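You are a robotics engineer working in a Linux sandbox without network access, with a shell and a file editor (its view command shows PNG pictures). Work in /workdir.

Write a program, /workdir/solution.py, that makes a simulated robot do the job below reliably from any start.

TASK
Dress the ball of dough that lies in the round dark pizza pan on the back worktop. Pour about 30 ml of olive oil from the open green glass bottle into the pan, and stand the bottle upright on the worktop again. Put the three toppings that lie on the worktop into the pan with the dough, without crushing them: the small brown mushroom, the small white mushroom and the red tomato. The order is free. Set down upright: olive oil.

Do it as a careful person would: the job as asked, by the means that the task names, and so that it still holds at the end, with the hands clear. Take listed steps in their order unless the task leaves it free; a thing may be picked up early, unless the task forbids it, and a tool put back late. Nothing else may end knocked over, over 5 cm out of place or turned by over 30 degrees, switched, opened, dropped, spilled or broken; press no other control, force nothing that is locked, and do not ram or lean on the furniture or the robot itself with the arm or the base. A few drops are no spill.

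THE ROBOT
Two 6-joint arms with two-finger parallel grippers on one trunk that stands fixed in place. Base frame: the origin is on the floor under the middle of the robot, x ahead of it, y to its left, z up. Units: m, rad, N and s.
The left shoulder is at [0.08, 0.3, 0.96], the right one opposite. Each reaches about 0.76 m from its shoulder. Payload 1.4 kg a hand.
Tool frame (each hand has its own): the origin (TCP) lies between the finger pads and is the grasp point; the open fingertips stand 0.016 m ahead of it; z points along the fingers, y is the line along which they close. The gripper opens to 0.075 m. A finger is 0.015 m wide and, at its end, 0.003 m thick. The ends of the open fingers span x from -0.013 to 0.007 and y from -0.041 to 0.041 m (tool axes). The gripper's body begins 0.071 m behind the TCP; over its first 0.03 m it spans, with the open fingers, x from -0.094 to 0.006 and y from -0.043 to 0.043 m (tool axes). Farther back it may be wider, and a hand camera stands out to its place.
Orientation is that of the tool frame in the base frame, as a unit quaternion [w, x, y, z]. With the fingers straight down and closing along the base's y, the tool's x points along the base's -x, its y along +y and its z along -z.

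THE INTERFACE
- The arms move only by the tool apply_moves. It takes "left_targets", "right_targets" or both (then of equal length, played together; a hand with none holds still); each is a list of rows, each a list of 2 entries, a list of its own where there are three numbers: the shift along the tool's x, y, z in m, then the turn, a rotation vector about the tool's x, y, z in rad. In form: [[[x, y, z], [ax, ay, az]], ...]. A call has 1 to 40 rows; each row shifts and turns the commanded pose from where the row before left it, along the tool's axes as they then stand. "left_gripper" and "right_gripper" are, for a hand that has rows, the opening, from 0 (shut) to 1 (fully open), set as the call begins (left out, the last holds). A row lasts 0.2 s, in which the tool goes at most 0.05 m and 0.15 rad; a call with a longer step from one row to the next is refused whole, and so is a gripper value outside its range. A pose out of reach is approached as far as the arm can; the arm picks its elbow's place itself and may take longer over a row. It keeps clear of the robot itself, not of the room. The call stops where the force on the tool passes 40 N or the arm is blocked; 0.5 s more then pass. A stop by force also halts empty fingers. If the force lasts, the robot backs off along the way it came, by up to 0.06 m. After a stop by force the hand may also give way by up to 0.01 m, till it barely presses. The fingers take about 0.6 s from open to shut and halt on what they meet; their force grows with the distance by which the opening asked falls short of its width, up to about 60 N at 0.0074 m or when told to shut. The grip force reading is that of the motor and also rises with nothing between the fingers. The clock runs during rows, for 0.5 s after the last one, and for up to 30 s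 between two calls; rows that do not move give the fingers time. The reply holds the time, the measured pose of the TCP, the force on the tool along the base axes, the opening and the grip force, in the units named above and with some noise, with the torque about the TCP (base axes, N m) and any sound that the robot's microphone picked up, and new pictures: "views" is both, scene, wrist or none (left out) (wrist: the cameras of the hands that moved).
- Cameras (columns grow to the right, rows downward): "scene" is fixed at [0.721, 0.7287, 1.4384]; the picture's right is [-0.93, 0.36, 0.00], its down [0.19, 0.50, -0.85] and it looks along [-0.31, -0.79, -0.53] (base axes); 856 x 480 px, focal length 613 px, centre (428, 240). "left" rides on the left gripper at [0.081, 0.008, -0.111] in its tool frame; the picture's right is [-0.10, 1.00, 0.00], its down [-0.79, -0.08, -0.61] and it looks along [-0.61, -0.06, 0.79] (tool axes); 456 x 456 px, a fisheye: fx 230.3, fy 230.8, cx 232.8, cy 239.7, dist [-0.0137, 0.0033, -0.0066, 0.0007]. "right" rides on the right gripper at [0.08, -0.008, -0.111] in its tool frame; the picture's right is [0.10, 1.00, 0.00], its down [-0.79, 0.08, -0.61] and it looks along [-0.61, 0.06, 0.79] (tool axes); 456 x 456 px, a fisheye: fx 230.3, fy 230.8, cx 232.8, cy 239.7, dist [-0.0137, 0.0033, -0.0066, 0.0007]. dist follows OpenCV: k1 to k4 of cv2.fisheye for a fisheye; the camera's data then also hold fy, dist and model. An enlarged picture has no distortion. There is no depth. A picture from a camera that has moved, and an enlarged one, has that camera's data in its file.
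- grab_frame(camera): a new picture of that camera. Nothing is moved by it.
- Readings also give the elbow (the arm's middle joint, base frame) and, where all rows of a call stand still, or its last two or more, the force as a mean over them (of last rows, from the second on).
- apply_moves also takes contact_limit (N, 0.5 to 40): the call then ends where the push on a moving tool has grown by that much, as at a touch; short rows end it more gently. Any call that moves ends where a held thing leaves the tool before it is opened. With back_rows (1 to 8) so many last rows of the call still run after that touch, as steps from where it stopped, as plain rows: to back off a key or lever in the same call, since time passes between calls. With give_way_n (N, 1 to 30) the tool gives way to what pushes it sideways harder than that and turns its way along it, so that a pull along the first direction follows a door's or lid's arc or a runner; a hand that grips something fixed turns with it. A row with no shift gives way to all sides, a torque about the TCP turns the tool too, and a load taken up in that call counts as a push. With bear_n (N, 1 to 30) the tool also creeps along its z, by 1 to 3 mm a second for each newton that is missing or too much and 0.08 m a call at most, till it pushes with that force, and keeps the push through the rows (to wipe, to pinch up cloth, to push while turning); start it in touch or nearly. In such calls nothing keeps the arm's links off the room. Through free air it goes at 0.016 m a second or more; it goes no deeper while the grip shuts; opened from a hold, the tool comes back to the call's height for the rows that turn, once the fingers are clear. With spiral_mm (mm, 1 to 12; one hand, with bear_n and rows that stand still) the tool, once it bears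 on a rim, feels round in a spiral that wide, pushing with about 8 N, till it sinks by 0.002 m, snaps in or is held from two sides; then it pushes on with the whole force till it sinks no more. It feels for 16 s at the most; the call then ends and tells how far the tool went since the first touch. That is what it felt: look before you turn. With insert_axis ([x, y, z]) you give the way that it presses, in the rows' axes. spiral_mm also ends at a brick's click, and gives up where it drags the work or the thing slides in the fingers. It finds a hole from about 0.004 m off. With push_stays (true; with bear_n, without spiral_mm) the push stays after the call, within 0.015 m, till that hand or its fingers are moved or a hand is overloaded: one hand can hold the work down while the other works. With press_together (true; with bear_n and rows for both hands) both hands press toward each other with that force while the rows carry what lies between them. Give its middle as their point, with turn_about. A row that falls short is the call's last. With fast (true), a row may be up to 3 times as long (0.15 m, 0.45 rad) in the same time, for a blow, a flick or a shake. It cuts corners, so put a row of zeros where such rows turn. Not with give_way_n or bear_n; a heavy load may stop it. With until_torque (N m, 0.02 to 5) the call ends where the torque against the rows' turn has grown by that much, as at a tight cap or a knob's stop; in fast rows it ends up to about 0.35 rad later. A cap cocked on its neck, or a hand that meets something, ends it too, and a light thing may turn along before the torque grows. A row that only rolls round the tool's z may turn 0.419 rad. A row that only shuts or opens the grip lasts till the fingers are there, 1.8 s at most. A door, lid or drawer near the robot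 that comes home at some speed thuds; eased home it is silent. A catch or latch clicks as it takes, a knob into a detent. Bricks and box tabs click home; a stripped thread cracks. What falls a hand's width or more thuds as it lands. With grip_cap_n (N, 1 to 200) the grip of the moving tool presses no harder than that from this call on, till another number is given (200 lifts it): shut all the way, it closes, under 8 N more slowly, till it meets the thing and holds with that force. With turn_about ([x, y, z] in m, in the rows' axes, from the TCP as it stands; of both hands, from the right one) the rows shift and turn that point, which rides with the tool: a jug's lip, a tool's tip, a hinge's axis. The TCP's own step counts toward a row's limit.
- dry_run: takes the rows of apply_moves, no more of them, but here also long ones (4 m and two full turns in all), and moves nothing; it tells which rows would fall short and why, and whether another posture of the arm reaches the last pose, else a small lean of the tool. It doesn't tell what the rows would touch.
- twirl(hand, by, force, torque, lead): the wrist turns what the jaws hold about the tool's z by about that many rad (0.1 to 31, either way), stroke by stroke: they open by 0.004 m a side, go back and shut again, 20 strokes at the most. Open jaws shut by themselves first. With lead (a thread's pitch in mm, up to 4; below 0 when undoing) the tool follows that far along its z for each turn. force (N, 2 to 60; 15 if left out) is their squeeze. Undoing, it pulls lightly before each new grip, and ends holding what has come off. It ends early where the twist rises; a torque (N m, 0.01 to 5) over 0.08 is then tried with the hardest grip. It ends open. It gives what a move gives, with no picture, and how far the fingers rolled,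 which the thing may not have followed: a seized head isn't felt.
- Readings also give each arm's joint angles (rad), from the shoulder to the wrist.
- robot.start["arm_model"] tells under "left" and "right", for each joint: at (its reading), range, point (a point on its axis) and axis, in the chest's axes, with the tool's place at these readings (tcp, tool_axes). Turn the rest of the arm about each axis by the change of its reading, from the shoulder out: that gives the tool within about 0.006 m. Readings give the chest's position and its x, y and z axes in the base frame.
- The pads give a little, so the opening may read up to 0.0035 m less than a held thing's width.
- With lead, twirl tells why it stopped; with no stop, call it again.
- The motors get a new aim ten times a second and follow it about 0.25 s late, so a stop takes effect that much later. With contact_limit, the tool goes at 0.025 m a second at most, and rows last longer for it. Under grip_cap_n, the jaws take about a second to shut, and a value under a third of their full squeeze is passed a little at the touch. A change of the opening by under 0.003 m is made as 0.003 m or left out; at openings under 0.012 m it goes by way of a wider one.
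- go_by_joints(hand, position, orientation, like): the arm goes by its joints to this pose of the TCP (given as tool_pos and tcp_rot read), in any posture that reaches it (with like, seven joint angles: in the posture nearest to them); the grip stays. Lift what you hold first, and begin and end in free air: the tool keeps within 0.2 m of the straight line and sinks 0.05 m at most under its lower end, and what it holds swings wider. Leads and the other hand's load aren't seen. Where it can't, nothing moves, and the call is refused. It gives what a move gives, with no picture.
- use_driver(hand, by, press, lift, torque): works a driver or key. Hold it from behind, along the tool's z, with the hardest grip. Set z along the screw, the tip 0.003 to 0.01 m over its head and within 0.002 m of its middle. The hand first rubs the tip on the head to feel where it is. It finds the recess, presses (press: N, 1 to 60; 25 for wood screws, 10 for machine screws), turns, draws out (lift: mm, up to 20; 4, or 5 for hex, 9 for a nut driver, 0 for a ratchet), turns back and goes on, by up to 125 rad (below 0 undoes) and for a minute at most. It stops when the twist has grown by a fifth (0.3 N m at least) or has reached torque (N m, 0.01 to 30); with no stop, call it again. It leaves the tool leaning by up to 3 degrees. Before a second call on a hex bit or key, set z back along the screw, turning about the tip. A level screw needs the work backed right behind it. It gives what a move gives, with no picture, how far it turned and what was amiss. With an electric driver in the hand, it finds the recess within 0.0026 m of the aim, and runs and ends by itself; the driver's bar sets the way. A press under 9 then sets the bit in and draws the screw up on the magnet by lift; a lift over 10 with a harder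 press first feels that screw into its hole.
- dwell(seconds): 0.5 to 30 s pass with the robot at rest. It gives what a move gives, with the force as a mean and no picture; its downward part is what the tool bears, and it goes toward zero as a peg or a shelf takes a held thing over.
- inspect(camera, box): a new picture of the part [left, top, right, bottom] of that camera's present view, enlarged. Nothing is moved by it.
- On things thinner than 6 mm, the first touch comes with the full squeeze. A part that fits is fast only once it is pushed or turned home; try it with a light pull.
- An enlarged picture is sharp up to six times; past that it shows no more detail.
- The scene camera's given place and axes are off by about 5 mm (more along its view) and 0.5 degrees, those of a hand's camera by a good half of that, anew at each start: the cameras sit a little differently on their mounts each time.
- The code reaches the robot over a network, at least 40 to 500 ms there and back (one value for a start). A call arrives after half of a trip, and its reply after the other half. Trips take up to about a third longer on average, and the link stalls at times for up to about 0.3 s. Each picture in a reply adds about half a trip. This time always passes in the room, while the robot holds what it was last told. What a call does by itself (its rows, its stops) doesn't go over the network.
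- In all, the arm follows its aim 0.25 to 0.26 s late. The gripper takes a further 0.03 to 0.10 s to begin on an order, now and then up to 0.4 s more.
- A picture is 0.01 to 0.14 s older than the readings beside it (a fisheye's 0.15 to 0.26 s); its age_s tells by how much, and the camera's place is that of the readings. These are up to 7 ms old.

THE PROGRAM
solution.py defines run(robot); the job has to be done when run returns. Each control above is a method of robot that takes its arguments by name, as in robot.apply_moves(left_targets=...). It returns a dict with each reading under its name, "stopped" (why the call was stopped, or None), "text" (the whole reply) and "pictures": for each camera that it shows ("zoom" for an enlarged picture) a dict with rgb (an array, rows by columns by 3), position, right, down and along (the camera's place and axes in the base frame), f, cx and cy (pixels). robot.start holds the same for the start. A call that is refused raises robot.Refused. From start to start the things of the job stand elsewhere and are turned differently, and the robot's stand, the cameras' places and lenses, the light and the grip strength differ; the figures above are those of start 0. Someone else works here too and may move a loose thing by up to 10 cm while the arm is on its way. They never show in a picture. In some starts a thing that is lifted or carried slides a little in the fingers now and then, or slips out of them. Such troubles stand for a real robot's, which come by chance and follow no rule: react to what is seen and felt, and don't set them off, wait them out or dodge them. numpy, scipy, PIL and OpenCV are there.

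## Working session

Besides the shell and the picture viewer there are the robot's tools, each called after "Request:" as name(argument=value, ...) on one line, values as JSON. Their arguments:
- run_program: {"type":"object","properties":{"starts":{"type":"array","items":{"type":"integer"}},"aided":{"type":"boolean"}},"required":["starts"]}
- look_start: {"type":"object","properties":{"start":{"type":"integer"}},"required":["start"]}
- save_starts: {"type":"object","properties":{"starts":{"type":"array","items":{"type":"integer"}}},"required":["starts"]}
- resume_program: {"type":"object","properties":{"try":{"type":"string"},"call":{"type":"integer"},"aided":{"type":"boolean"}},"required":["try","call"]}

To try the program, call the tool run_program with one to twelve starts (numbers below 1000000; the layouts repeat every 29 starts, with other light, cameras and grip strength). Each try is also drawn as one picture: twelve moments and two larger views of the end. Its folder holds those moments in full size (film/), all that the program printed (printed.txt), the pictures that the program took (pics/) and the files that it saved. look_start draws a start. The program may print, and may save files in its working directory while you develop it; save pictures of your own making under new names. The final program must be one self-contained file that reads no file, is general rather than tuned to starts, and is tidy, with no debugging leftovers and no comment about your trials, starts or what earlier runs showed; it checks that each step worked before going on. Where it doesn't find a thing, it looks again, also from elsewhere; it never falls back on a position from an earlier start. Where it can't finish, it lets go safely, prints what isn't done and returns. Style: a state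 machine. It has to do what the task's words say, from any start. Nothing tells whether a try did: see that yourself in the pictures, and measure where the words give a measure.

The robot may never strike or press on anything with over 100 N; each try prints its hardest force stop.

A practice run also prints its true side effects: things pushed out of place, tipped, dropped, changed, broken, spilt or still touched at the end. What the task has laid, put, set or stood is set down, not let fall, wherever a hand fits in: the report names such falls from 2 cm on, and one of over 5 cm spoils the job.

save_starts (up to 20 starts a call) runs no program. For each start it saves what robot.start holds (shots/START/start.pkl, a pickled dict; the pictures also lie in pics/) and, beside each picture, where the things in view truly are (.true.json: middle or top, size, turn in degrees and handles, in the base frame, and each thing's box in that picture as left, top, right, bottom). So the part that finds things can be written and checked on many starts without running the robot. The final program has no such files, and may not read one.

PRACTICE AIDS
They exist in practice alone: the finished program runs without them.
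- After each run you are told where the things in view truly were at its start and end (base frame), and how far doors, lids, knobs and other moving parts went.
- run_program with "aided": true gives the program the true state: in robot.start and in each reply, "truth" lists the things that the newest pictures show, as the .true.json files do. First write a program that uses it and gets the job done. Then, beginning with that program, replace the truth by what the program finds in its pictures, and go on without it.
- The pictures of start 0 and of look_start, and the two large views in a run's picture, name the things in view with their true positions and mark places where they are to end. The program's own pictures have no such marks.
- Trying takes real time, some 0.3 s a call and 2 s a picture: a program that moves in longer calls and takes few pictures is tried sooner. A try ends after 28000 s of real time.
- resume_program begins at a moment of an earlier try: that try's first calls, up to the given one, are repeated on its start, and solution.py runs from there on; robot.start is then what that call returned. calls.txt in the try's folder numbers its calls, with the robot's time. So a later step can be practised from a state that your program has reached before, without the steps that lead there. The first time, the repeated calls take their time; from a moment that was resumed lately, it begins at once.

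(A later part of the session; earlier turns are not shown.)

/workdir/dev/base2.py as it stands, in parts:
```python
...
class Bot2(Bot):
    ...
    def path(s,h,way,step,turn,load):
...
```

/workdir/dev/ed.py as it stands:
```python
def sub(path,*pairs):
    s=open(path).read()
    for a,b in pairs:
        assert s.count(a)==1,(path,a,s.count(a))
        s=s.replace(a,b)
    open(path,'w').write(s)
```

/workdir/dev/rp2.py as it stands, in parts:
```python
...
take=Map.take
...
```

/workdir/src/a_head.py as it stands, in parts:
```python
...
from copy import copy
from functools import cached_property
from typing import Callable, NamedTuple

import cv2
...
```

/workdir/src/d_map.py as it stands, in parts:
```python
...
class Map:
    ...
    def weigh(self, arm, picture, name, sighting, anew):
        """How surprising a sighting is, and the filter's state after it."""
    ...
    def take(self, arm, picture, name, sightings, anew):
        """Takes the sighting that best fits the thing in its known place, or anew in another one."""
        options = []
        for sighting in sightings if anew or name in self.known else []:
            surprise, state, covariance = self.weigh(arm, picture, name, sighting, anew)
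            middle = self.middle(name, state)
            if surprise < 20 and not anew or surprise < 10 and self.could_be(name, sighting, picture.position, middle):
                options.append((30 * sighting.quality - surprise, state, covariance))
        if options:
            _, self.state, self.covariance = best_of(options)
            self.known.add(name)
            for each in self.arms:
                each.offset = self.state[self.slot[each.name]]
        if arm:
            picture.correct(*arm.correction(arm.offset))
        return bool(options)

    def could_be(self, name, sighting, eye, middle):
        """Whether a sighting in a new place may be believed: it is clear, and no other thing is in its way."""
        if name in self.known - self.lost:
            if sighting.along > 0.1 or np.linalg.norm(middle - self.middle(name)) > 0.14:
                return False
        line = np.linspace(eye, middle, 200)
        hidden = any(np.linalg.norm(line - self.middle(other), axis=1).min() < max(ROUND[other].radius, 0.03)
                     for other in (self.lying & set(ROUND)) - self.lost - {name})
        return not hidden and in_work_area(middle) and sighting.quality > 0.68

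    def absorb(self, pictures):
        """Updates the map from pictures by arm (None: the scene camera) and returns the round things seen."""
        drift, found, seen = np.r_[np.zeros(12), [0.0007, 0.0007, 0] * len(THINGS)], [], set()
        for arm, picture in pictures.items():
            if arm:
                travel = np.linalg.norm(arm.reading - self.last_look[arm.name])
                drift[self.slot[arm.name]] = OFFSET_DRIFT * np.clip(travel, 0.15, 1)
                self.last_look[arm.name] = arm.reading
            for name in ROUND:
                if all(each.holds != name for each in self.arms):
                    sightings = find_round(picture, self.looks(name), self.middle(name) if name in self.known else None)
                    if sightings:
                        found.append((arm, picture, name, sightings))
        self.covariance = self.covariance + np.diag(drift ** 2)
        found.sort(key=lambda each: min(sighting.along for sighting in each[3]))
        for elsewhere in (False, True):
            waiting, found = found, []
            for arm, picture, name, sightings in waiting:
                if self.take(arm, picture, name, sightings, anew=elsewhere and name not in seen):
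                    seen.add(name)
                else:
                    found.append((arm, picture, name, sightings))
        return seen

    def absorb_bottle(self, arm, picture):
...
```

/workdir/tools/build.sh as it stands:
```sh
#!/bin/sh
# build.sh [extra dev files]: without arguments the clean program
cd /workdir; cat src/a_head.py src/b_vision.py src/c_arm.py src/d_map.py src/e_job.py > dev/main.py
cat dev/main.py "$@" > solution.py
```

```bash
cd /workdir && cat src/e_job.py
```

```text
# ------------------------------------------------------------------ the robot

STILL = [[0.0, 0.0, 0.0], [0.0, 0.0, 0.0]]
TOUCH = 5.0  # more upward force than the joints' friction explains


class Body:
    """Moves the arms and takes pictures."""

    def __init__(self, robot):
        self.robot = robot
        self.arms = Arm("left", robot.start), Arm("right", robot.start)
        self.world = Map(self.arms)
        self.time = 0.0

    def note(self, reply):
        self.time = reply["time_s"]
        for arm in self.arms:
            arm.read(reply)

    def play(self, arm, rows, **options):
        for first in range(0, len(rows), 40):
            try:
                reply = self.robot.apply_moves(**{arm.name + "_targets": rows[first:first + 40]}, **options)
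            except self.robot.Refused as refusal:
                arm.restart()
                raise Trouble(f"a move was refused: {refusal}")
            self.note(reply)
            if reply["stopped"] or "out of reach" in reply["text"]:
                arm.restart()
                raise Trouble(reply["stopped"] or f"the {arm.name} hand fell short")

    def move(self, arm, path, speed=1.0, load=None, trim=None):
        load, trim = arm.load if load is None else load, arm.trim if trim is None else trim
        self.play(arm, arm.rows(path, speed, load, trim) + [STILL])

    def straight(self, arm, pose, **options):
        """Moves the tool to a pose near by in a straight line."""
        start = arm.pose(arm.q)[0]
        path = arm.follow([((start + pose[0]) / 2, pose[1]), pose], arm.q, SLACK)
        if path is None:
            raise Trouble(f"the {arm.name} hand cannot get there")
        self.move(arm, path, **options)

    def travel(self, arm, goal, **options):
        self.move(arm, plan_route(self.world, arm, goal), trim=np.zeros(6), **options)

    def travel_to(self, arm, pose, **options):
        goal = arm.solve(*pose, slack=SLACK)
        if goal is None:
            raise Trouble(f"the {arm.name} hand cannot get there")
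        self.travel(arm, goal, **options)

    def go_home(self, *arms):
        for arm in arms:
            if abs(arm.q - arm.home).max() > 0.15:
                self.travel(arm, arm.home)

    def withdraw(self, arm, distance):
        """Draws the open hand back along its fingers, as far as it can up to distance."""
        pose = arm.pose(arm.q)
        for way in np.arange(distance, 0.02, -0.015):
            path = arm.follow([backed(*pose, way / 2), backed(*pose, way)], arm.q, SLACK)
            if path is not None:
                return self.move(arm, path, speed=0.5)

    def settle(self, arm, tolerance, tries=3):
        """Makes up for what the soft joints fall short by, but eases off if the hand has come down on something."""
        for _ in range(tries):
            self.come_to_rest(arm)
            (p0, r0), (p1, r1) = arm.pose(), arm.pose(arm.q)
            if arm.upthrust > TOUCH:
                return self.straight(arm, (at_height(p1, p0[2] + 0.003), r1), speed=0.3, trim=np.zeros(6))
            if max(np.linalg.norm(p1 - p0), 0.1 * np.linalg.norm(turn_vector(r0.T @ r1))) < tolerance:
                return
            self.move(arm, [arm.q], trim=arm.trim + np.clip(0.7 * (arm.aim - arm.reading), -0.03, 0.03))

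    def fingers(self, arm, width, force=200, rows=3):
        self.play(arm, [STILL] * rows, grip_cap_n=force, **{arm.name + "_gripper": float(min(width / OPENING, 1))})

    def wait(self, seconds):
        self.note(self.robot.dwell(seconds=seconds))

    def come_to_rest(self, arm):
        for _ in range(4):
            before = arm.reading
            self.wait(0.5)
            if abs(arm.reading - before).max() < 0.004:
                return

    def picture(self, arm):
        """A picture from an arm's camera, or without an arm from the scene camera."""
        if not arm:
            return Picture(self.robot.grab_frame(camera="scene")["pictures"]["scene"])
        self.come_to_rest(arm)
        picture = Picture(self.robot.grab_frame(camera=arm.name)["pictures"][arm.name])
        picture.correct(*arm.correction(arm.offset))
        return picture

    def look(self, arm):
        """A new picture, with which the map is updated, and the round things that it shows."""
        picture = self.picture(arm)
        return picture, self.world.absorb({arm: picture})

    def enlarged(self, arm, box):
        picture = Picture(self.robot.inspect(camera=arm.name, box=box)["pictures"]["zoom"])
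        picture.correct(*arm.correction(arm.offset))
        return picture


# ------------------------------------------------------------------ the state machine

# (x, y outward, z, yaw outward, pitch) of further places to look from, high over everything
LOOKOUTS = [(0.38, 0.14, 1.11, rad(10), rad(50)), (0.48, 0.20, 1.11, rad(-15), rad(53)),
            (0.38, 0.38, 1.11, rad(-20), rad(50))]


class Job:
    """Each state is a method that does one step, checks it and returns the next state."""
    TRIES, TROUBLES, STEPS = 6, 25, 300

    def __init__(self, robot):
        self.body = Body(robot)
        self.world = self.body.world
        self.pourer, self.watcher = self.body.arms
        self.tries = dict.fromkeys(["bottle", *TOPPINGS], 0)
        self.missing, self.checked = {*THINGS, "pan"}, False
        self.arm = self.target = None
        self.setbacks, self.least_width = 0, 0.0  # troubles since the grasp; the opening under which it is lost
        self.held = self.origin = self.grasp_axes = None  # the topping in the tool frame; where and how it was taken
        self.foot = self.axis = None  # the bottle in the tool frame
        self.stand = self.stand_yaw = self.stand_trim = None  # where the bottle belongs, and how it was taken there
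        self.spot = self.box = self.puddle = None  # where the oil lands, and what the free hand sees of it
        self.tilts, self.oil, self.oil_done = [], 0.0, False

    def run(self):
        state, troubles = self.raise_hands, 0
        for _ in range(self.STEPS):
            try:
                state = state()
            except (Trouble, ValueError, self.body.robot.Refused) as trouble:
                print(f"{state.__name__}: {trouble}")
                troubles += 1
                holding = any(arm.holds for arm in self.body.arms)
                state = self.recover if troubles < self.TROUBLES or holding else None
            if state is None:
                break
        self.report()

    # ---- looking and choosing

    def raise_hands(self):
        for arm in self.body.arms:
            self.body.move(arm, arm.rise(arm.q, max(1.12 - arm.pose()[0][2], 0.01)) + [arm.home], speed=0.8)
        return self.survey

    def survey(self):
        """Finds everything afresh, with the hands at home."""
        body, world = self.body, self.world
        body.go_home(*body.arms)
        pictures = {arm: body.picture(arm) for arm in (*body.arms, None)}
        self.missing = {*THINGS, "pan"}
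        self.take_stock(pictures)
        world.clutter = [(*post, 0.028, WORKTOP + 0.15) for post in find_brown_posts(pictures.values())
                         if all(np.linalg.norm(post - world.place(name)) > 0.045 for name in world.known)]
        if self.missing or any(self.tries.get(name, 0) > 2 for name in world.lost):
            return self.search
        world.lost.clear()
        return self.choose

    def take_stock(self, pictures):
        world = self.world
        self.missing -= world.absorb(pictures)
        for arm, picture in pictures.items():
            if world.absorb_bottle(arm, picture):
                self.missing.discard("bottle")
        if "dough" not in self.missing and world.absorb_pan(pictures.values()):
            self.missing.discard("pan")

    def search(self):
        """Looks from elsewhere for what is missing."""
        body, world = self.body, self.world
        world.lose(*self.missing)
        for x, y, z, yaw, pitch in LOOKOUTS:
            for arm in body.arms:
                body.travel_to(arm, (np.array([x, y * arm.side, z]), attitude(yaw * arm.side, pitch)))
                self.take_stock({arm: body.picture(arm), None: body.picture(None)})
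                body.go_home(arm)
            if not self.missing:
                break
        world.lost &= self.missing
        return self.choose

    def undone(self):
        in_pan = [name for name in self.world.known if self.world.in_pan(self.world.place(name))]
        toppings = [name for name in TOPPINGS if name not in in_pan]
        return toppings if self.oil_done and "bottle" not in in_pan else ["bottle", *toppings]

    def choose(self):
        """Picks the next thing to handle; when none is left, everything is looked over once more."""
        for name in self.undone():
            if self.tries[name] < self.TRIES and not self.missing & {name, "pan"}:
                self.target, self.checked = name, False
                self.tries[name] += 1
                return self.watch_pan if name == "bottle" else self.take_topping
        if self.checked:
            return None
        self.checked = True
        return self.survey

    def approach(self, arm, grasp_pose, find):
        """Brings the open hand to the target in stages, looking at each; False if the target has been moved."""
        body, world = self.body, self.world
        self.arm, self.setbacks, planned = arm, 0, world.place(self.target)
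        body.travel_to(arm, backed(*grasp_pose(), STANDOFFS[0]))
        for standoff in STANDOFFS[1:] + (None,):
            if not find() and standoff is not None:
                world.lose(self.target)
                raise Trouble(f"the {label(self.target)} is not where it was")
            if np.linalg.norm(world.place(self.target) - planned) > 0.025:
                body.withdraw(arm, 0.05)
                return False
            if standoff is not None or np.linalg.norm(grasp_pose()[0] - arm.pose()[0]) > 0.004:
                body.straight(arm, backed(*grasp_pose(), standoff or 0.0), speed=0.5)
                body.settle(arm, 0.003)
        return True

    # ---- the oil

    def watch_pan(self):
        """Brings the free hand's camera to where it sees the oil land."""
        body, world, arm = self.body, self.world, self.watcher
        self.spot = plan_pour_spot(world, self.pourer)
        views = [(-arm.side * rad(yaw), rad(elevation), distance) for elevation in (48, 42)
                 for distance in (0.36, 0.32) for yaw in (68, 56, 80, 44)]
        body.travel(arm, plan_view(world, arm, at_height(self.spot, PAN_FLOOR), views))
        return self.carry_bottle if self.pourer.holds else self.sight_bottle

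    def sees_bottle(self):
        return self.world.absorb_bottle(self.pourer, self.body.look(self.pourer)[0])

    def sight_bottle(self):
        """Looks at the bottle from close by, but from a height at which the hand cannot touch it."""
        world, arm = self.world, self.pourer
        rotation = attitude(bearing(world.middle("bottle") - arm.shoulder), rad(48))
        self.body.travel_to(arm, backed(at_height(world.place("bottle"), WORKTOP + 0.15), rotation, 0.125))
        self.sees_bottle()
        return self.take_bottle

    def take_bottle(self):
        body, world, arm = self.body, self.world, self.pourer
        rotation, height = plan_bottle_grasp(world, arm)
        if not self.approach(arm, lambda: bottle_grasp_pose(world, rotation, height), self.sees_bottle):
            return self.choose
        body.fingers(arm, 0, rows=5)
        if not 0.054 < arm.width < 0.066:
            raise Trouble("the fingers did not close on the bottle")
        position, rotation = arm.pose()
        foot, self.tilts = world.middle("bottle") - BOTTLE_MIDDLE * UP, []
        if self.stand is None:
            self.stand, self.stand_yaw, self.stand_trim = foot, bearing(rotation[:, 2]), arm.trim
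        self.hold_bottle((foot - position) @ rotation * [1, 0, 1], UP @ rotation)
        body.straight(arm, (position + 0.012 * UP, rotation), speed=0.25, load=BOTTLE_WEIGHT)
        body.straight(arm, lifted(position, rotation, 0.07), speed=0.3, trim=np.zeros(6))
        body.settle(arm, 0.012, tries=2)
        self.check_bottle()
        return self.stand_bottle if self.oil_done else self.carry_bottle

    def hold_bottle(self, foot, axis):
        """Notes how the bottle sits in the tool frame."""
        arm, self.foot, self.axis = self.pourer, foot, axis
        heights = np.array([0.018, 0.05, 0.08, 0.11, 0.135, 0.165, 0.187])
        balls = np.c_[foot + heights[:, None] * axis, np.interp(heights, *BOTTLE.T) + 0.002]
        arm.holds, arm.grip, arm.mass_at = "bottle", gripping(arm.width, balls), foot + BOTTLE_MASS_HEIGHT * axis
        self.least_width = arm.width - 0.006

    def check_bottle(self):
        """Makes sure that the bottle is still held, and follows it if it has slid."""
        arm = self.pourer
        picture, _ = self.body.look(arm)
        if arm.width < self.least_width:
            raise Trouble("the bottle has slipped")
        position, rotation = arm.pose()
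        foot, axis, quality = measure_bottle(picture, position + rotation @ self.foot, rotation @ self.axis,
                                             0.008, 0.05, up_to=0.085)
        foot, axis = (foot - position) @ rotation, axis @ rotation
        if quality > 0.5 and np.linalg.norm(foot - self.foot) > 0.007:
            self.hold_bottle(foot, axis)

    def tilt(self, q):
        return np.arccos(np.clip((self.pourer.pose(q)[1] @ self.axis)[2], -1, 1))

    def pan_in_place(self):
        """Looks whether the pan still stands where the pour was aimed."""
        picture, seen = self.body.look(self.watcher)
        if "dough" not in seen:
            raise Trouble("the pan is not in sight")
        floor = at_height(self.world.pan, PAN_FLOOR) + PAN_RADIUS * heading(np.linspace(0, 2 * np.pi, 24))
        pixels = np.clip(picture.project(floor), 0, picture.size - 1)
        self.box = [int(n) for n in (*pixels.min(0), *pixels.max(0))]
        return np.linalg.norm(plan_pour_spot(self.world, self.pourer) - self.spot) < 0.015

    def carry_bottle(self):
        """Takes the bottle over the pan and tips it as far as is sure to bring no oil."""
        body, world, arm = self.body, self.world, self.pourer
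        if not self.pan_in_place():
            return self.watch_pan
        body.travel(arm, plan_pour(world, arm, self.spot, self.foot, self.axis)[0], speed=0.5)
        body.settle(arm, 0.008)
        self.check_bottle()
        if not self.pan_in_place():
            return self.watch_pan
        self.tilts = plan_pour(world, arm, self.spot, self.foot, self.axis)
        body.move(arm, [q for q in self.tilts if self.tilt(q) < DRY_TILT], speed=0.6)
        body.settle(arm, 0.008)
        if not self.pan_in_place():
            raise Trouble("the pan has been moved")
        return self.start_flow

    def measure_oil(self):
        arm, view = self.pourer, self.body.enlarged(self.watcher, self.box)
        if arm.width < self.least_width:
            raise Trouble("the bottle has slipped")
        self.oil = self.puddle.volume(view, arm.balls(arm.reading + arm.offset, arm.grip))
        return view

    def start_flow(self):
        """Tips the bottle in small steps until oil runs into the pan."""
        body, arm, dry = self.body, self.pourer, self.oil < 0.2
        views = [body.enlarged(self.watcher, self.box) if dry else self.measure_oil()] * 2
        before = 0.0 if dry else self.oil + 0.3
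        for q in self.tilts:
            if self.tilt(q) >= DRY_TILT:
                if dry:
                    self.puddle = Puddle(self.world.pan, self.spot, views[-2])
                body.move(arm, [q])
                views.append(self.measure_oil())
                if self.oil > before + 0.2:
                    return self.dose
        self.tries["bottle"] = self.TRIES
        raise Trouble("no oil came")

    def roll(self, angle):
        """Tips the bottle farther, or back, by the last joint alone."""
        arm = self.pourer
        q = arm.q - arm.side * angle * np.eye(6)[5]
        if abs(q[5] - arm.offset[5]) > arm.limits[1, 5] or self.tilt(q) > rad(105):
            raise Trouble("the bottle cannot be tipped any farther")
        self.body.move(arm, [q])

    def dose(self):
        """Keeps a thin stream going, stops short, lets the puddle spread, and tops it up if need be."""
        body = self.body
        for _ in range(4):
            rate = 0.5
            while self.oil + 1.5 + 3.5 * rate < OIL_WANTED:
                before, began = self.oil, body.time
                self.roll(rad(0.25) if rate < np.clip((OIL_WANTED - self.oil) / 10, 0.45, 1.2) else 0.0)
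                self.measure_oil()
                rate = max(self.oil - before, 0) / (body.time - began)
            self.roll(rad(-7))
            body.wait(8)
            self.measure_oil()
            if self.oil > OIL_WANTED - 3.3:
                break
            self.roll(rad(7))
        return self.right_bottle

    def right_bottle(self):
        """Rights the bottle over the pan, the way it was tipped."""
        arm = self.pourer
        self.oil_done = self.oil > 0.8 * OIL_WANTED
        path = [q for q in self.tilts[::-1] if self.tilt(q) < self.tilt(arm.q) - rad(4)]
        if path:
            self.body.move(arm, path, speed=0.6)
        self.tilts = []
        self.check_bottle()
        return self.stand_bottle

    def stand_bottle(self):
        """Carries the bottle back and sets it down where it stood, or beside that place if it is in the way."""
        body, world, arm = self.body, self.world, self.pourer

        def pose_at(foot, yaw):
            rotation = attitude(yaw, np.arctan2(-self.axis[2], -self.axis[0]))
            return foot - rotation @ self.foot, rotation

        for _ in range(3):
            stand, yaw = plan_stand(world, arm, self.stand, self.stand_yaw, pose_at)
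            body.travel_to(arm, lifted(*pose_at(stand, yaw), 0.06), speed=0.5)
            body.settle(arm, 0.006)
            self.check_bottle()
            if np.linalg.norm(plan_stand(world, arm, stand, yaw, pose_at)[0] - stand) < 0.01:
                break
        body.straight(arm, pose_at(stand + 0.015 * UP, yaw), speed=0.4)
        body.settle(arm, 0.004)
        body.straight(arm, pose_at(stand - 0.002 * UP, yaw), speed=0.2, load=0.0, trim=self.stand_trim)
        self.stand, self.stand_yaw = stand, yaw
        return self.release_bottle

    def release_bottle(self):
        body, world, arm = self.body, self.world, self.pourer
        arm.holds, arm.grip = None, FINGERS
        world.put("bottle", self.stand, 0.01)
        body.fingers(arm, arm.width + 0.006)
        body.fingers(arm, OPENING)
        body.withdraw(arm, STANDOFFS[0])
        if not self.sees_bottle():
            world.lose("bottle")
            return self.survey
        return self.choose

    # ---- the toppings

    def take_topping(self):
        body, world, name = self.body, self.world, self.target
        body.go_home(*body.arms)
        arm, rotation = plan_topping_grasp(world, name)
        if not self.approach(arm, lambda: topping_grasp_pose(world, name, rotation), lambda: name in body.look(arm)[1]):
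            return self.choose
        body.fingers(arm, 0, force=SOFT_GRIP, rows=7)
        if not ROUND[name].radius < arm.width < 0.071:
            world.lose(name)
            raise Trouble(f"the fingers did not close on the {label(name)}")
        position, rotation = arm.pose()
        self.origin, self.grasp_axes, self.least_width = world.middle(name), rotation, 0.5 * arm.width
        self.hold_topping((self.origin - position) @ rotation)
        body.straight(arm, lifted(position, rotation), speed=0.4, trim=np.zeros(6))
        body.settle(arm, 0.012, tries=2)
        self.check_topping()
        return self.place_topping

    def hold_topping(self, held):
        """Notes where the topping's middle sits in the tool frame."""
        arm, self.held = self.arm, held * [1, 0, 1]
        arm.holds, arm.grip = self.target, gripping(arm.width, np.r_[self.held, ROUND[self.target].radius])

    def check_topping(self):
        """Makes sure that the topping is still held, and follows it if it has slid."""
        arm, thing = self.arm, self.world.looks(self.target)
        picture, _ = self.body.look(arm)
        if arm.width < self.least_width:
            raise Trouble(f"the {thing.label} has slipped")
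        position, rotation = arm.pose()
        view = position + rotation @ self.held - picture.position
        sighting = measure_round(picture, thing, unit(view), thing.radius / np.linalg.norm(view), held=True)
        if sighting is not None:
            # the fingers cover its sides, so only its direction counts, not its size
            middle = picture.position + picture.axes @ unit(sighting.offset) * np.linalg.norm(view)
            held = (middle - position) @ rotation
            if 0.003 < np.linalg.norm(held - self.held) < 0.025:
                self.hold_topping(held)

    def place_topping(self):
        """Carries the topping to a free spot beside the dough and sets it down there."""
        body, world, arm, name = self.body, self.world, self.arm, self.target
        pitch = np.arcsin(-self.grasp_axes[2, 2])
        spots = [(plan_spot(world, arm, name, pitch + lean, self.held), lean) for lean in rad([0, -7, 7, -14, 14])]
        spot = best_of([(spot[0] - 0.04 * abs(lean), spot[1]) for spot, lean in spots if spot])
        if spot is None:
            raise Trouble("there is no room in the pan")
        (position, rotation), pan = spot[1], world.pan
        middle = position + rotation @ self.held
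        body.travel_to(arm, lifted(position, rotation), speed=0.6)
        self.check_topping()
        if np.linalg.norm(world.pan - pan) > 0.02:
            return self.place_topping
        return self.set_down(middle + at_height(world.pan - pan, 0.0), rotation)

    def return_topping(self):
        """Puts a topping that cannot be brought into the pan back where it lay."""
        self.body.travel_to(self.arm, lifted(self.origin - self.grasp_axes @ self.held, self.grasp_axes), speed=0.5)
        return self.set_down(self.origin, self.grasp_axes)

    def set_down(self, middle, rotation):
        body, arm = self.body, self.arm
        body.straight(arm, (middle + 0.014 * UP - rotation @ self.held, rotation), speed=0.4)
        body.settle(arm, 0.003)
        self.check_topping()
        body.straight(arm, (middle + 0.001 * UP - rotation @ self.held, rotation), speed=0.3)
        body.settle(arm, 0.004, tries=2)
        arm.holds, arm.grip = None, gripping(arm.width + 0.014)
        self.world.put(self.target, middle, 0.01)
        body.fingers(arm, arm.width + 0.014, force=SOFT_GRIP, rows=4)
        body.withdraw(arm, RETREAT)
        body.fingers(arm, OPENING, rows=1)
        arm.grip = FINGERS
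        return self.choose if self.target in body.look(arm)[1] else self.survey

    # ---- when something has gone wrong

    def recover(self):
        """Sets down what is still held, frees the hand, and has everything looked at again."""
        body, arm = self.body, self.arm
        if arm is None:
            return self.survey
        body.come_to_rest(arm)
        self.setbacks += 1
        position, rotation = arm.pose()
        if arm.holds and self.setbacks < 5:
            if arm.holds != "bottle" and arm.width > self.least_width:
                return self.place_topping if self.setbacks < 3 else self.return_topping
            if arm.holds == "bottle" and arm.width > self.least_width:
                return self.right_bottle
            if arm.holds == "bottle" and arm.width > 0.02 and position[2] > WORKTOP + BOTTLE_HEIGHT:
                self.hold_bottle(-0.18 * self.axis, self.axis)  # it hangs by its neck
                return self.right_bottle
        if arm.holds:
            self.world.put(arm.holds, position, 0.03)
            self.world.lose(arm.holds)
        arm.holds, arm.grip, arm.load, self.arm = None, FINGERS, 0.0, None
        body.fingers(arm, OPENING)
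        body.withdraw(arm, STANDOFFS[0])
        return self.survey

    def report(self):
        faults = [f"the {label(name)} is not in the pan" for name in self.undone() if name != "bottle"]
        faults += ["the bottle stands in the pan"] * (self.oil_done and "bottle" in self.undone())
        faults += [f"only about {self.oil:.0f} ml of oil is poured"] * (not self.oil_done)
        faults += [f"the {label(name)} was not seen in order at the end" for name in sorted(self.missing)]
        print("Not done: " + "; ".join(faults) if faults else f"Done, with about {self.oil:.0f} ml of oil.")


def run(robot):
    Job(robot).run()
```

```bash
cd /workdir && cat dev/rp2.py; echo ------; cat dev/rp.py; echo ------; cat dev/x8.py; echo -----; cat dev/hook.py; echo ----; cat dev/x3.py; ls /tmp/rp_*.pkl
```

```text
from rp import *
# 1: surprises of accepted sightings, map errors without fakes
sur=[];orig=Map.weigh
take=Map.take
def take2(self,arm,picture,name,sightings,anew):
    s=min((self.weigh(arm,picture,name,x,False)[0] for x in sightings),default=99) if name in self.known and not anew else None
    ok=take(self,arm,picture,name,sightings,anew)
    if ok and s is not None: sur.append(s)
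    if ok and anew and name in known0: print('   anew',cur,name)
    return ok
if 's' in sys.argv:
  Map.take=take2;known0=set()
  for cur in RUNS:
    out=replay(cur);print(cur,'max err mm',{m:int(1e3*max(np.linalg.norm(o[3][m]) for o in out if m in o[3])) for m in THINGS})
  print(len(sur),np.percentile(sur,[50,90,97,99,99.7,100]));Map.take=take
# 2: fakes: how well is the thing known after the looks that follow
rng=np.random.default_rng(0);res={}
for run in RUNS:
    base=replay(run);st,E=cache(run);B={o[0]:o for o in base}
    first=lambda state,target=None:next(k for k,e in enumerate(E) if e['note']['state']==state and (target is None or e['note']['target']==target))
    last=lambda state,target=None:max(k for k,e in enumerate(E) if e['note']['state']==state and (target is None or e['note']['target']==target))
    cases=[('pan before pour','dough',first('sight_bottle'),first('carry_bottle')),('pan in carry','dough',first('carry_bottle'),first('carry_bottle')),('bottle','bottle',first('sight_bottle'),first('take_bottle')),
           ('pan before last survey','dough',last('survey')-2,last('survey')),('brown early','brown',first('sight_bottle'),first('take_topping','brown'))]+[(m,m,first('take_topping',m),first('take_topping',m)) for m in TOPPINGS]
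    for tag,name,k0,k1 in cases:
        for d in(.035,.06,.09):
            out=replay(run,(k0,name,d*heading(rng.uniform(0,6.3))[:2]));o=next(o for o in out if o[0]>=k1);b=B[o[0]]
            # error of the thing relative to the looking hand, against the run without fake
            arms={h:Arm(h,st) for h in('left','right')};h='left' if name in('bottle','brown','dough') else 'right';a=arms[h];a.read(o[1]['rd']);s=slice(0,6) if h=='left' else slice(6,12)
            rel=lambda o:o[3][name]-a.pose(a.reading+o[4][s])[0][:2]
            res.setdefault((tag,d),[]).append(1e3*np.linalg.norm(rel(o)-rel(b)))
for k,v in res.items(): print(k,np.sort(v).astype(int))
------
"""map-only replay of logged runs, with cached sightings; optional fakes"""
import sys;sys.path.insert(0,'dev')
import main
from main import *
import pickle,os,glob
np.set_printoptions(precision=1,suppress=True,linewidth=220)
def truth(r,T):
    for t in r.get('truth',[]):
        n={'dough ball':'dough','olive oil bottle':'bottle'}.get(t['name'],t['name'])
        if 'centre' not in t: continue
        c=np.array(t['centre'])
        if n=='mushroom': n=min(('white','brown'),key=lambda m:np.linalg.norm(T.get(m,np.array([.45,.3 if m=='brown' else -.3,.84]))-c))
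        if n in THINGS:T[n]=c
class Cam:
    """picture without pixels"""
    correct=Picture.correct
    def __init__(s,p): s.read_position=s.position=p.read_position;s.read_axes=s.axes=p.read_axes
def cache(run):
    f=f'/tmp/rp_{run}.pkl'
    if os.path.exists(f): return pickle.load(open(f,'rb'))
    L=pickle.load(open(f'runs/{run}/log.pkl','rb'));st={k:v for k,v in L[0][2].items() if k!='pictures'};arms=Arm('left',st),Arm('right',st);w=Map(arms);E=[];T={};truth(L[0][2],T);rd=st
    for i,(n,kw,r,note) in enumerate(L[1:],1):
        if 'left_joint angles' in r:
            rd={k:v for k,v in r.items() if k.startswith(('left','right'))}
            for a in arms:a.read(r)
        truth(r,T)
        if n!='grab_frame': continue
        c=kw['camera'];p=Picture(r['pictures'][c]);a={'left':arms[0],'right':arms[1]}.get(c);w.state=note['x'];w.pan_from_dough=np.zeros(2);w.fallen=note.setdefault('fallen',set())
        if a: p.correct(*a.correction(note['x'][w.slot[c]]))
        S={m:find_round(p,w.looks(m),w.middle(m) if m in note['known'] else None) for m in ROUND}
        B=None
        if note['state'] in('survey','search','sight_bottle','take_bottle','release_bottle') and not note['arms']['left'][4]:
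            B=find_bottle(p,*((w.place('bottle')-.13,w.place('bottle')+.13) if 'bottle' in note['known'] else WORK_AREA))
        E.append(dict(i=i,cam=c,pic=Cam(p),S=S,B=B,rd=rd,T=dict(T),note=note))
    pickle.dump((st,E),open(f,'wb'));return st,E
def replay(run,fake=None,log=None):
    st,E=cache(run);arms=Arm('left',st),Arm('right',st);w=Map(arms);A={'left':arms[0],'right':arms[1],'scene':None};out=[];group={}
    main.find_round=lambda p,thing,exp=None:next(p.S[m] for m in ROUND if ROUND[m].label==thing.label)
    main.find_bottle=lambda p,lo,hi:p.B
    for k,e in enumerate(E):
        note=e['note']
        for a in arms:
            a.read(e['rd']);h=note['arms'][a.name][4]
            if a.holds and not h: w.put(a.holds,note['x'][w.slot[a.holds]][:2],.01)
            a.holds=h
        w.fallen=set(note['fallen'])
        if fake and fake[0]==k: w.state=w.state.copy();s=w.slot[fake[1]].start;w.state[s:s+2]+=fake[2]
        p=e['pic'];p.S=e['S'];p.B=e['B'];a=A[e['cam']]
        if a:p.correct(*a.correction(a.offset))
        group[a]=p
        if note['state'] in('survey','search') and e['cam']!='scene': continue
        seen=w.absorb(group)
        for a,p in group.items():
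            if p.B is not None and w.absorb_bottle(a,p): seen.add('bottle')
        group={};w.pan_from_dough=np.zeros(2)
        out.append((k,e,seen,{m:w.place(m)-e['T'][m][:2] for m in w.lying if m in e['T']},w.state.copy()))
    return out
RUNS=[r[5:-8] for r in sorted(glob.glob('runs/019_*/log.pkl'))]
if __name__=='__main__':
    for run in RUNS: cache(run);print(run,flush=True)
------
def DEV(rec,job):
    """the map is falsified by 5..10 cm just before the arm sets off, as if the thing had been moved"""
    world=job.world;rng=np.random.default_rng(int(abs(rec.start['left_wrist_force'][0]*1000+rec.start['right_tool_pos'][0]*1e4)));done=set()
    def fake(name,tag):
        if tag in done: return
        done.add(tag)
        for _ in range(200):
            d=rng.uniform(.05,.1)*heading(rng.uniform(0,6.3))[:2];p=world.place(name)+d
            R=.17 if name=='dough' else .034
            others=[(world.place(m),.034) for m in world.lying-{name,'dough'} if name!='dough' or not world.in_pan(world.place(m))]+[(c[:2],.03) for c in world.clutter]+([(world.pan,.165)] if name!='dough' else [])
            if all(np.linalg.norm(p-c)>r+R+.005 for c,r in others) and np.linalg.norm(p-[.08,.3*np.sign(p[1])])<.6: break
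        else: return
        print('fake',tag,name,d.round(3));s=world.slot[name];world.state=world.state.copy();world.state[s.start:s.start+2]+=d
    def wrap(n,before):
        fn=getattr(job,n)
        def g(): before();return fn()
        g.__name__=n;setattr(job,n,g)
    wrap('sight_bottle',lambda:fake('bottle','b'))
    wrap('watch_pan',lambda:fake('dough','p1'))
    wrap('take_topping',lambda:fake(job.target,job.target))
    wrap('place_topping',lambda:job.target=='white' and fake('dough','p2'))
-----


# ================= development hook (not part of the final program)
import pickle, time as _time, traceback
np.set_printoptions(precision=4, suppress=True, linewidth=200)
def _truth(r):
    T={}
    for t in r.get('truth',[]):
        n=t['name']
        if n=='mushroom': n='mush'+str(sum(k.startswith('mush') for k in T))
        n={'dough ball':'dough','olive oil bottle':'bottle','pizza pan':'pan','pepper mill':'mill'}.get(n,n)
        if 'centre' in t and (n in('dough','bottle','pan','mill','tomato') or n.startswith('mush')): T[n]=t
    return T
class _Rec:
    def __init__(s,robot):
        s.r=robot;s.start=robot.start;s.Refused=robot.Refused;s.log=[('start',{},robot.start,{})];s.job=None;s.state=''
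    def __getattr__(s,name):
        def f(**kw):
            r=getattr(s.r,name)(**kw);j=s.job
            note=dict(state=s.state,target=j.target,x=j.world.state.copy(),known=set(j.world.known),fallen=set(j.world.fallen),pan=j.world.pan,
                      arms={a.name:(a.aim,a.trim,a.commanded,a.load,a.holds) for a in j.body.arms},measured=getattr(j,'measured',None),held=getattr(j,'held',None),foot=getattr(j,'foot',None),axis=getattr(j,'axis',None),spot=getattr(j,'spot',None),oil=j.oil,posts=list(j.world.clutter))
            s.log.append((name,kw,r,note));return r
        return f
def _dev(robot):
    rec=_Rec(robot);job=Job(rec);rec.job=job
    for n in ('raise_hands survey search right_bottle return_topping choose watch_pan sight_bottle take_bottle carry_bottle start_flow dose stand_bottle release_bottle take_topping place_topping recover').split():
        if not hasattr(job,n): continue
        def wrap(fn,n=n):
            def g():
                rec.state=n;return fn()
            g.__name__=n;return g
        setattr(job,n,wrap(getattr(job,n)))
    return rec,job
def run(robot):
    rec,job=_dev(robot)
    if 'DEV' in globals(): DEV(rec,job)
    try: job.run()
    finally: pickle.dump(rec.log,open('log.pkl','wb'))
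----
def DEV(rec,job):
    """toppings only, each let go once in mid carry"""
    body=job.body;job.oil_done=True;play=body.play;done=set()
    def play2(arm,rows,**o):
        if rec.state=='place_topping' and job.target not in done and len(rows)>8:
            done.add(job.target);k=int(len(rows)*{'white':.3,'tomato':.3,'brown':.35}[job.target])
            play(arm,rows[:k]);play(arm,rows[k:k+2],grip_cap_n=200,**{arm.name+'_gripper':1.0});body.fingers(arm,0);arm.restart();raise Trouble('test drop')
        play(arm,rows,**o)
    body.play=play2
/tmp/rp_019_start104.pkl
/tmp/rp_019_start106.pkl
/tmp/rp_019_start108.pkl
/tmp/rp_019_start110.pkl
/tmp/rp_019_start112.pkl
/tmp/rp_019_start114.pkl
/tmp/rp_019_start121.pkl
/tmp/rp_019_start122.pkl
/tmp/rp_019_start127.pkl
/tmp/rp_019_start133.pkl
```

```bash
cd /workdir && cp -r src /tmp/src_bak && python - <<'EOF'
import sys;sys.path.insert(0,'dev')
from ed import sub
sub('src/d_map.py',
("""        found.sort(key=lambda each: min(sighting.along for sighting in each[3]))
""","""        found.sort(key=lambda each: self.doubt(*each))
"""),
("""    def could_be(self, name""","""    def doubt(self, arm, picture, name, sightings):
        \"\"\"Orders sightings: the clear ones of things that have stayed in place are to be taken first.\"\"\"
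        return min(20 * sighting.along + self.weigh(arm, picture, name, sighting, name not in self.known)[0]
                   for sighting in sightings)

    def could_be(self, name"""),
("surprise < 20 and not anew","surprise < 12 and not anew"))
EOF
tools/build.sh dev/hook.py && time python dev/rp2.py s
```

```text
019_start104 max err mm {'dough': 8, 'tomato': 11, 'white': 8, 'brown': 224, 'bottle': 6}
019_start106 max err mm {'dough': 15, 'tomato': 16, 'white': 15, 'brown': 13, 'bottle': 11}
019_start108 max err mm {'dough': 9, 'tomato': 8, 'white': 8, 'brown': 258, 'bottle': 8}
019_start110 max err mm {'dough': 7, 'tomato': 10, 'white': 20, 'brown': 9, 'bottle': 6}
019_start112 max err mm {'dough': 18, 'tomato': 21, 'white': 14, 'brown': 209, 'bottle': 24}
019_start114 max err mm {'dough': 9, 'tomato': 9, 'white': 7, 'brown': 228, 'bottle': 11}
019_start121 max err mm {'dough': 12, 'tomato': 14, 'white': 15, 'brown': 14, 'bottle': 7}
019_start122 max err mm {'dough': 7, 'tomato': 9, 'white': 7, 'brown': 199, 'bottle': 5}
019_start127 max err mm {'dough': 11, 'tomato': 11, 'white': 11, 'brown': 263, 'bottle': 9}
019_start133 max err mm {'dough': 8, 'tomato': 10, 'white': 7, 'brown': 232, 'bottle': 8}
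942 [ 0.3  1.5  2.9  5.6 10.4 11.2]
('pan before pour', 0.035) [0 0 0 0 0 0 0 1 1 2]
('pan before pour', 0.06) [0 0 0 0 0 0 0 1 1 2]
('pan before pour', 0.09) [0 0 0 0 0 0 0 1 1 2]
('pan in carry', 0.035) [2 2 3 3 5 5 5 7 8 9]
('pan in carry', 0.06) [2 2 3 3 5 5 5 7 8 9]
('pan in carry', 0.09) [2 2 3 3 5 5 5 7 8 9]
('bottle', 0.035) [0 0 0 0 0 0 0 1 1 2]
('bottle', 0.06) [0 0 0 0 0 0 0 0 1 1]
('bottle', 0.09) [0 0 0 0 0 0 0 0 1 1]
('pan before last survey', 0.035) [29 32 32 33 33 33 33 33 34 34]
('pan before last survey', 0.06) [ 0  0  0  1  2 57 57 57 58 58]
('pan before last survey', 0.09) [ 0  1  1  1  1  2  3  3 89 89]
('brown early', 0.035) [0 0 0 0 0 0 1 1 1 8]
('brown early', 0.06) [0 0 0 0 0 0 1 1 1 2]
('brown early', 0.09) [0 0 0 0 0 0 1 1 2 2]
('white', 0.035) [0 0 0 0 1 1 1 1 2 2]
('white', 0.06) [0 0 0 0 1 1 1 1 2 2]
('white', 0.09) [0 0 0 0 1 1 1 1 2 2]
('tomato', 0.035) [ 0  0  0  0  1  2  2  4 23 24]
('tomato', 0.06) [0 0 0 0 1 1 2 2 4 5]
('tomato', 0.09) [0 0 0 0 1 1 2 2 4 5]
('brown', 0.035) [ 0  0  1  1  1  1  2  2  5 25]
('brown', 0.06) [0 0 0 1 1 1 1 2 2 5]
('brown', 0.09) [0 0 0 1 1 1 1 2 2 5]
real	1m39.518s
user	1m39.126s
sys	0m0.101s
```

```bash
cd /workdir && python - <<'EOF'
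import sys;sys.path.insert(0,'dev')
from ed import sub
sub('src/d_map.py',
("""        for elsewhere in (False, True):
            waiting, found = found, []
            for arm, picture, name, sightings in waiting:
                if self.take(arm, picture, name, sightings, anew=elsewhere and name not in seen):
                    seen.add(name)
                else:
                    found.append((arm, picture, name, sightings))
        return seen
""","""        for by_hand, elsewhere in product((True, False), (False, True)):
            waiting, found = found, []
            for arm, picture, name, sightings in waiting:
                if bool(arm) == by_hand and self.take(arm, picture, name, sightings, elsewhere and name not in seen):
                    seen.add(name)
                else:
                    found.append((arm, picture, name, sightings))
        return seen
"""))
sub('src/a_head.py',("from functools import cached_property\n","from functools import cached_property\nfrom itertools import product\n"))
EOF
tools/build.sh dev/hook.py && time python dev/rp2.py s
```

```text
019_start104 max err mm {'dough': 8, 'tomato': 11, 'white': 8, 'brown': 224, 'bottle': 6}
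019_start106 max err mm {'dough': 15, 'tomato': 16, 'white': 15, 'brown': 13, 'bottle': 11}
019_start108 max err mm {'dough': 9, 'tomato': 8, 'white': 8, 'brown': 258, 'bottle': 8}
019_start110 max err mm {'dough': 7, 'tomato': 8, 'white': 11, 'brown': 9, 'bottle': 6}
019_start112 max err mm {'dough': 18, 'tomato': 21, 'white': 14, 'brown': 209, 'bottle': 24}
019_start114 max err mm {'dough': 9, 'tomato': 9, 'white': 7, 'brown': 228, 'bottle': 11}
019_start121 max err mm {'dough': 12, 'tomato': 14, 'white': 15, 'brown': 14, 'bottle': 7}
019_start122 max err mm {'dough': 7, 'tomato': 10, 'white': 7, 'brown': 199, 'bottle': 5}
019_start127 max err mm {'dough': 11, 'tomato': 11, 'white': 11, 'brown': 263, 'bottle': 9}
019_start133 max err mm {'dough': 8, 'tomato': 10, 'white': 7, 'brown': 233, 'bottle': 8}
947 [ 0.3  1.4  2.7  5.6 10.3 10.8]
('pan before pour', 0.035) [0 0 0 0 0 0 0 1 1 2]
('pan before pour', 0.06) [0 0 0 0 0 0 0 1 1 2]
('pan before pour', 0.09) [0 0 0 0 0 0 0 1 1 2]
('pan in carry', 0.035) [2 3 3 3 5 5 6 7 8 9]
('pan in carry', 0.06) [2 3 3 3 5 5 6 7 8 9]
('pan in carry', 0.09) [2 3 3 3 5 5 6 7 8 9]
('bottle', 0.035) [0 0 0 0 0 0 0 1 1 2]
('bottle', 0.06) [0 0 0 0 0 0 0 0 1 1]
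('bottle', 0.09) [0 0 0 0 0 0 0 0 1 1]
('pan before last survey', 0.035) [ 0  0  0  0  0  0  0  0  1 29]
('pan before last survey', 0.06) [0 0 0 0 0 0 0 1 2 3]
('pan before last survey', 0.09) [ 0  0  1  1  1  2  2  3  3 89]
('brown early', 0.035) [0 0 0 0 0 0 0 1 1 1]
('brown early', 0.06) [0 0 0 0 0 0 0 1 1 2]
('brown early', 0.09) [0 0 0 0 0 0 0 1 1 2]
('white', 0.035) [0 0 0 0 1 1 1 1 2 2]
('white', 0.06) [0 0 0 0 1 1 1 1 2 2]
('white', 0.09) [0 0 0 0 1 1 1 1 2 2]
('tomato', 0.035) [ 0  0  0  0  1  2  3  4 23 24]
('tomato', 0.06) [0 0 0 0 1 1 2 3 4 5]
('tomato', 0.09) [0 0 0 0 1 1 2 3 4 5]
('brown', 0.035) [ 0  0  1  1  1  1  2  2  5 25]
('brown', 0.06) [0 0 0 1 1 1 1 2 2 5]
('brown', 0.09) [0 0 0 1 1 1 1 2 2 5]
real	1m40.368s
user	1m40.128s
sys	0m0.080s
```

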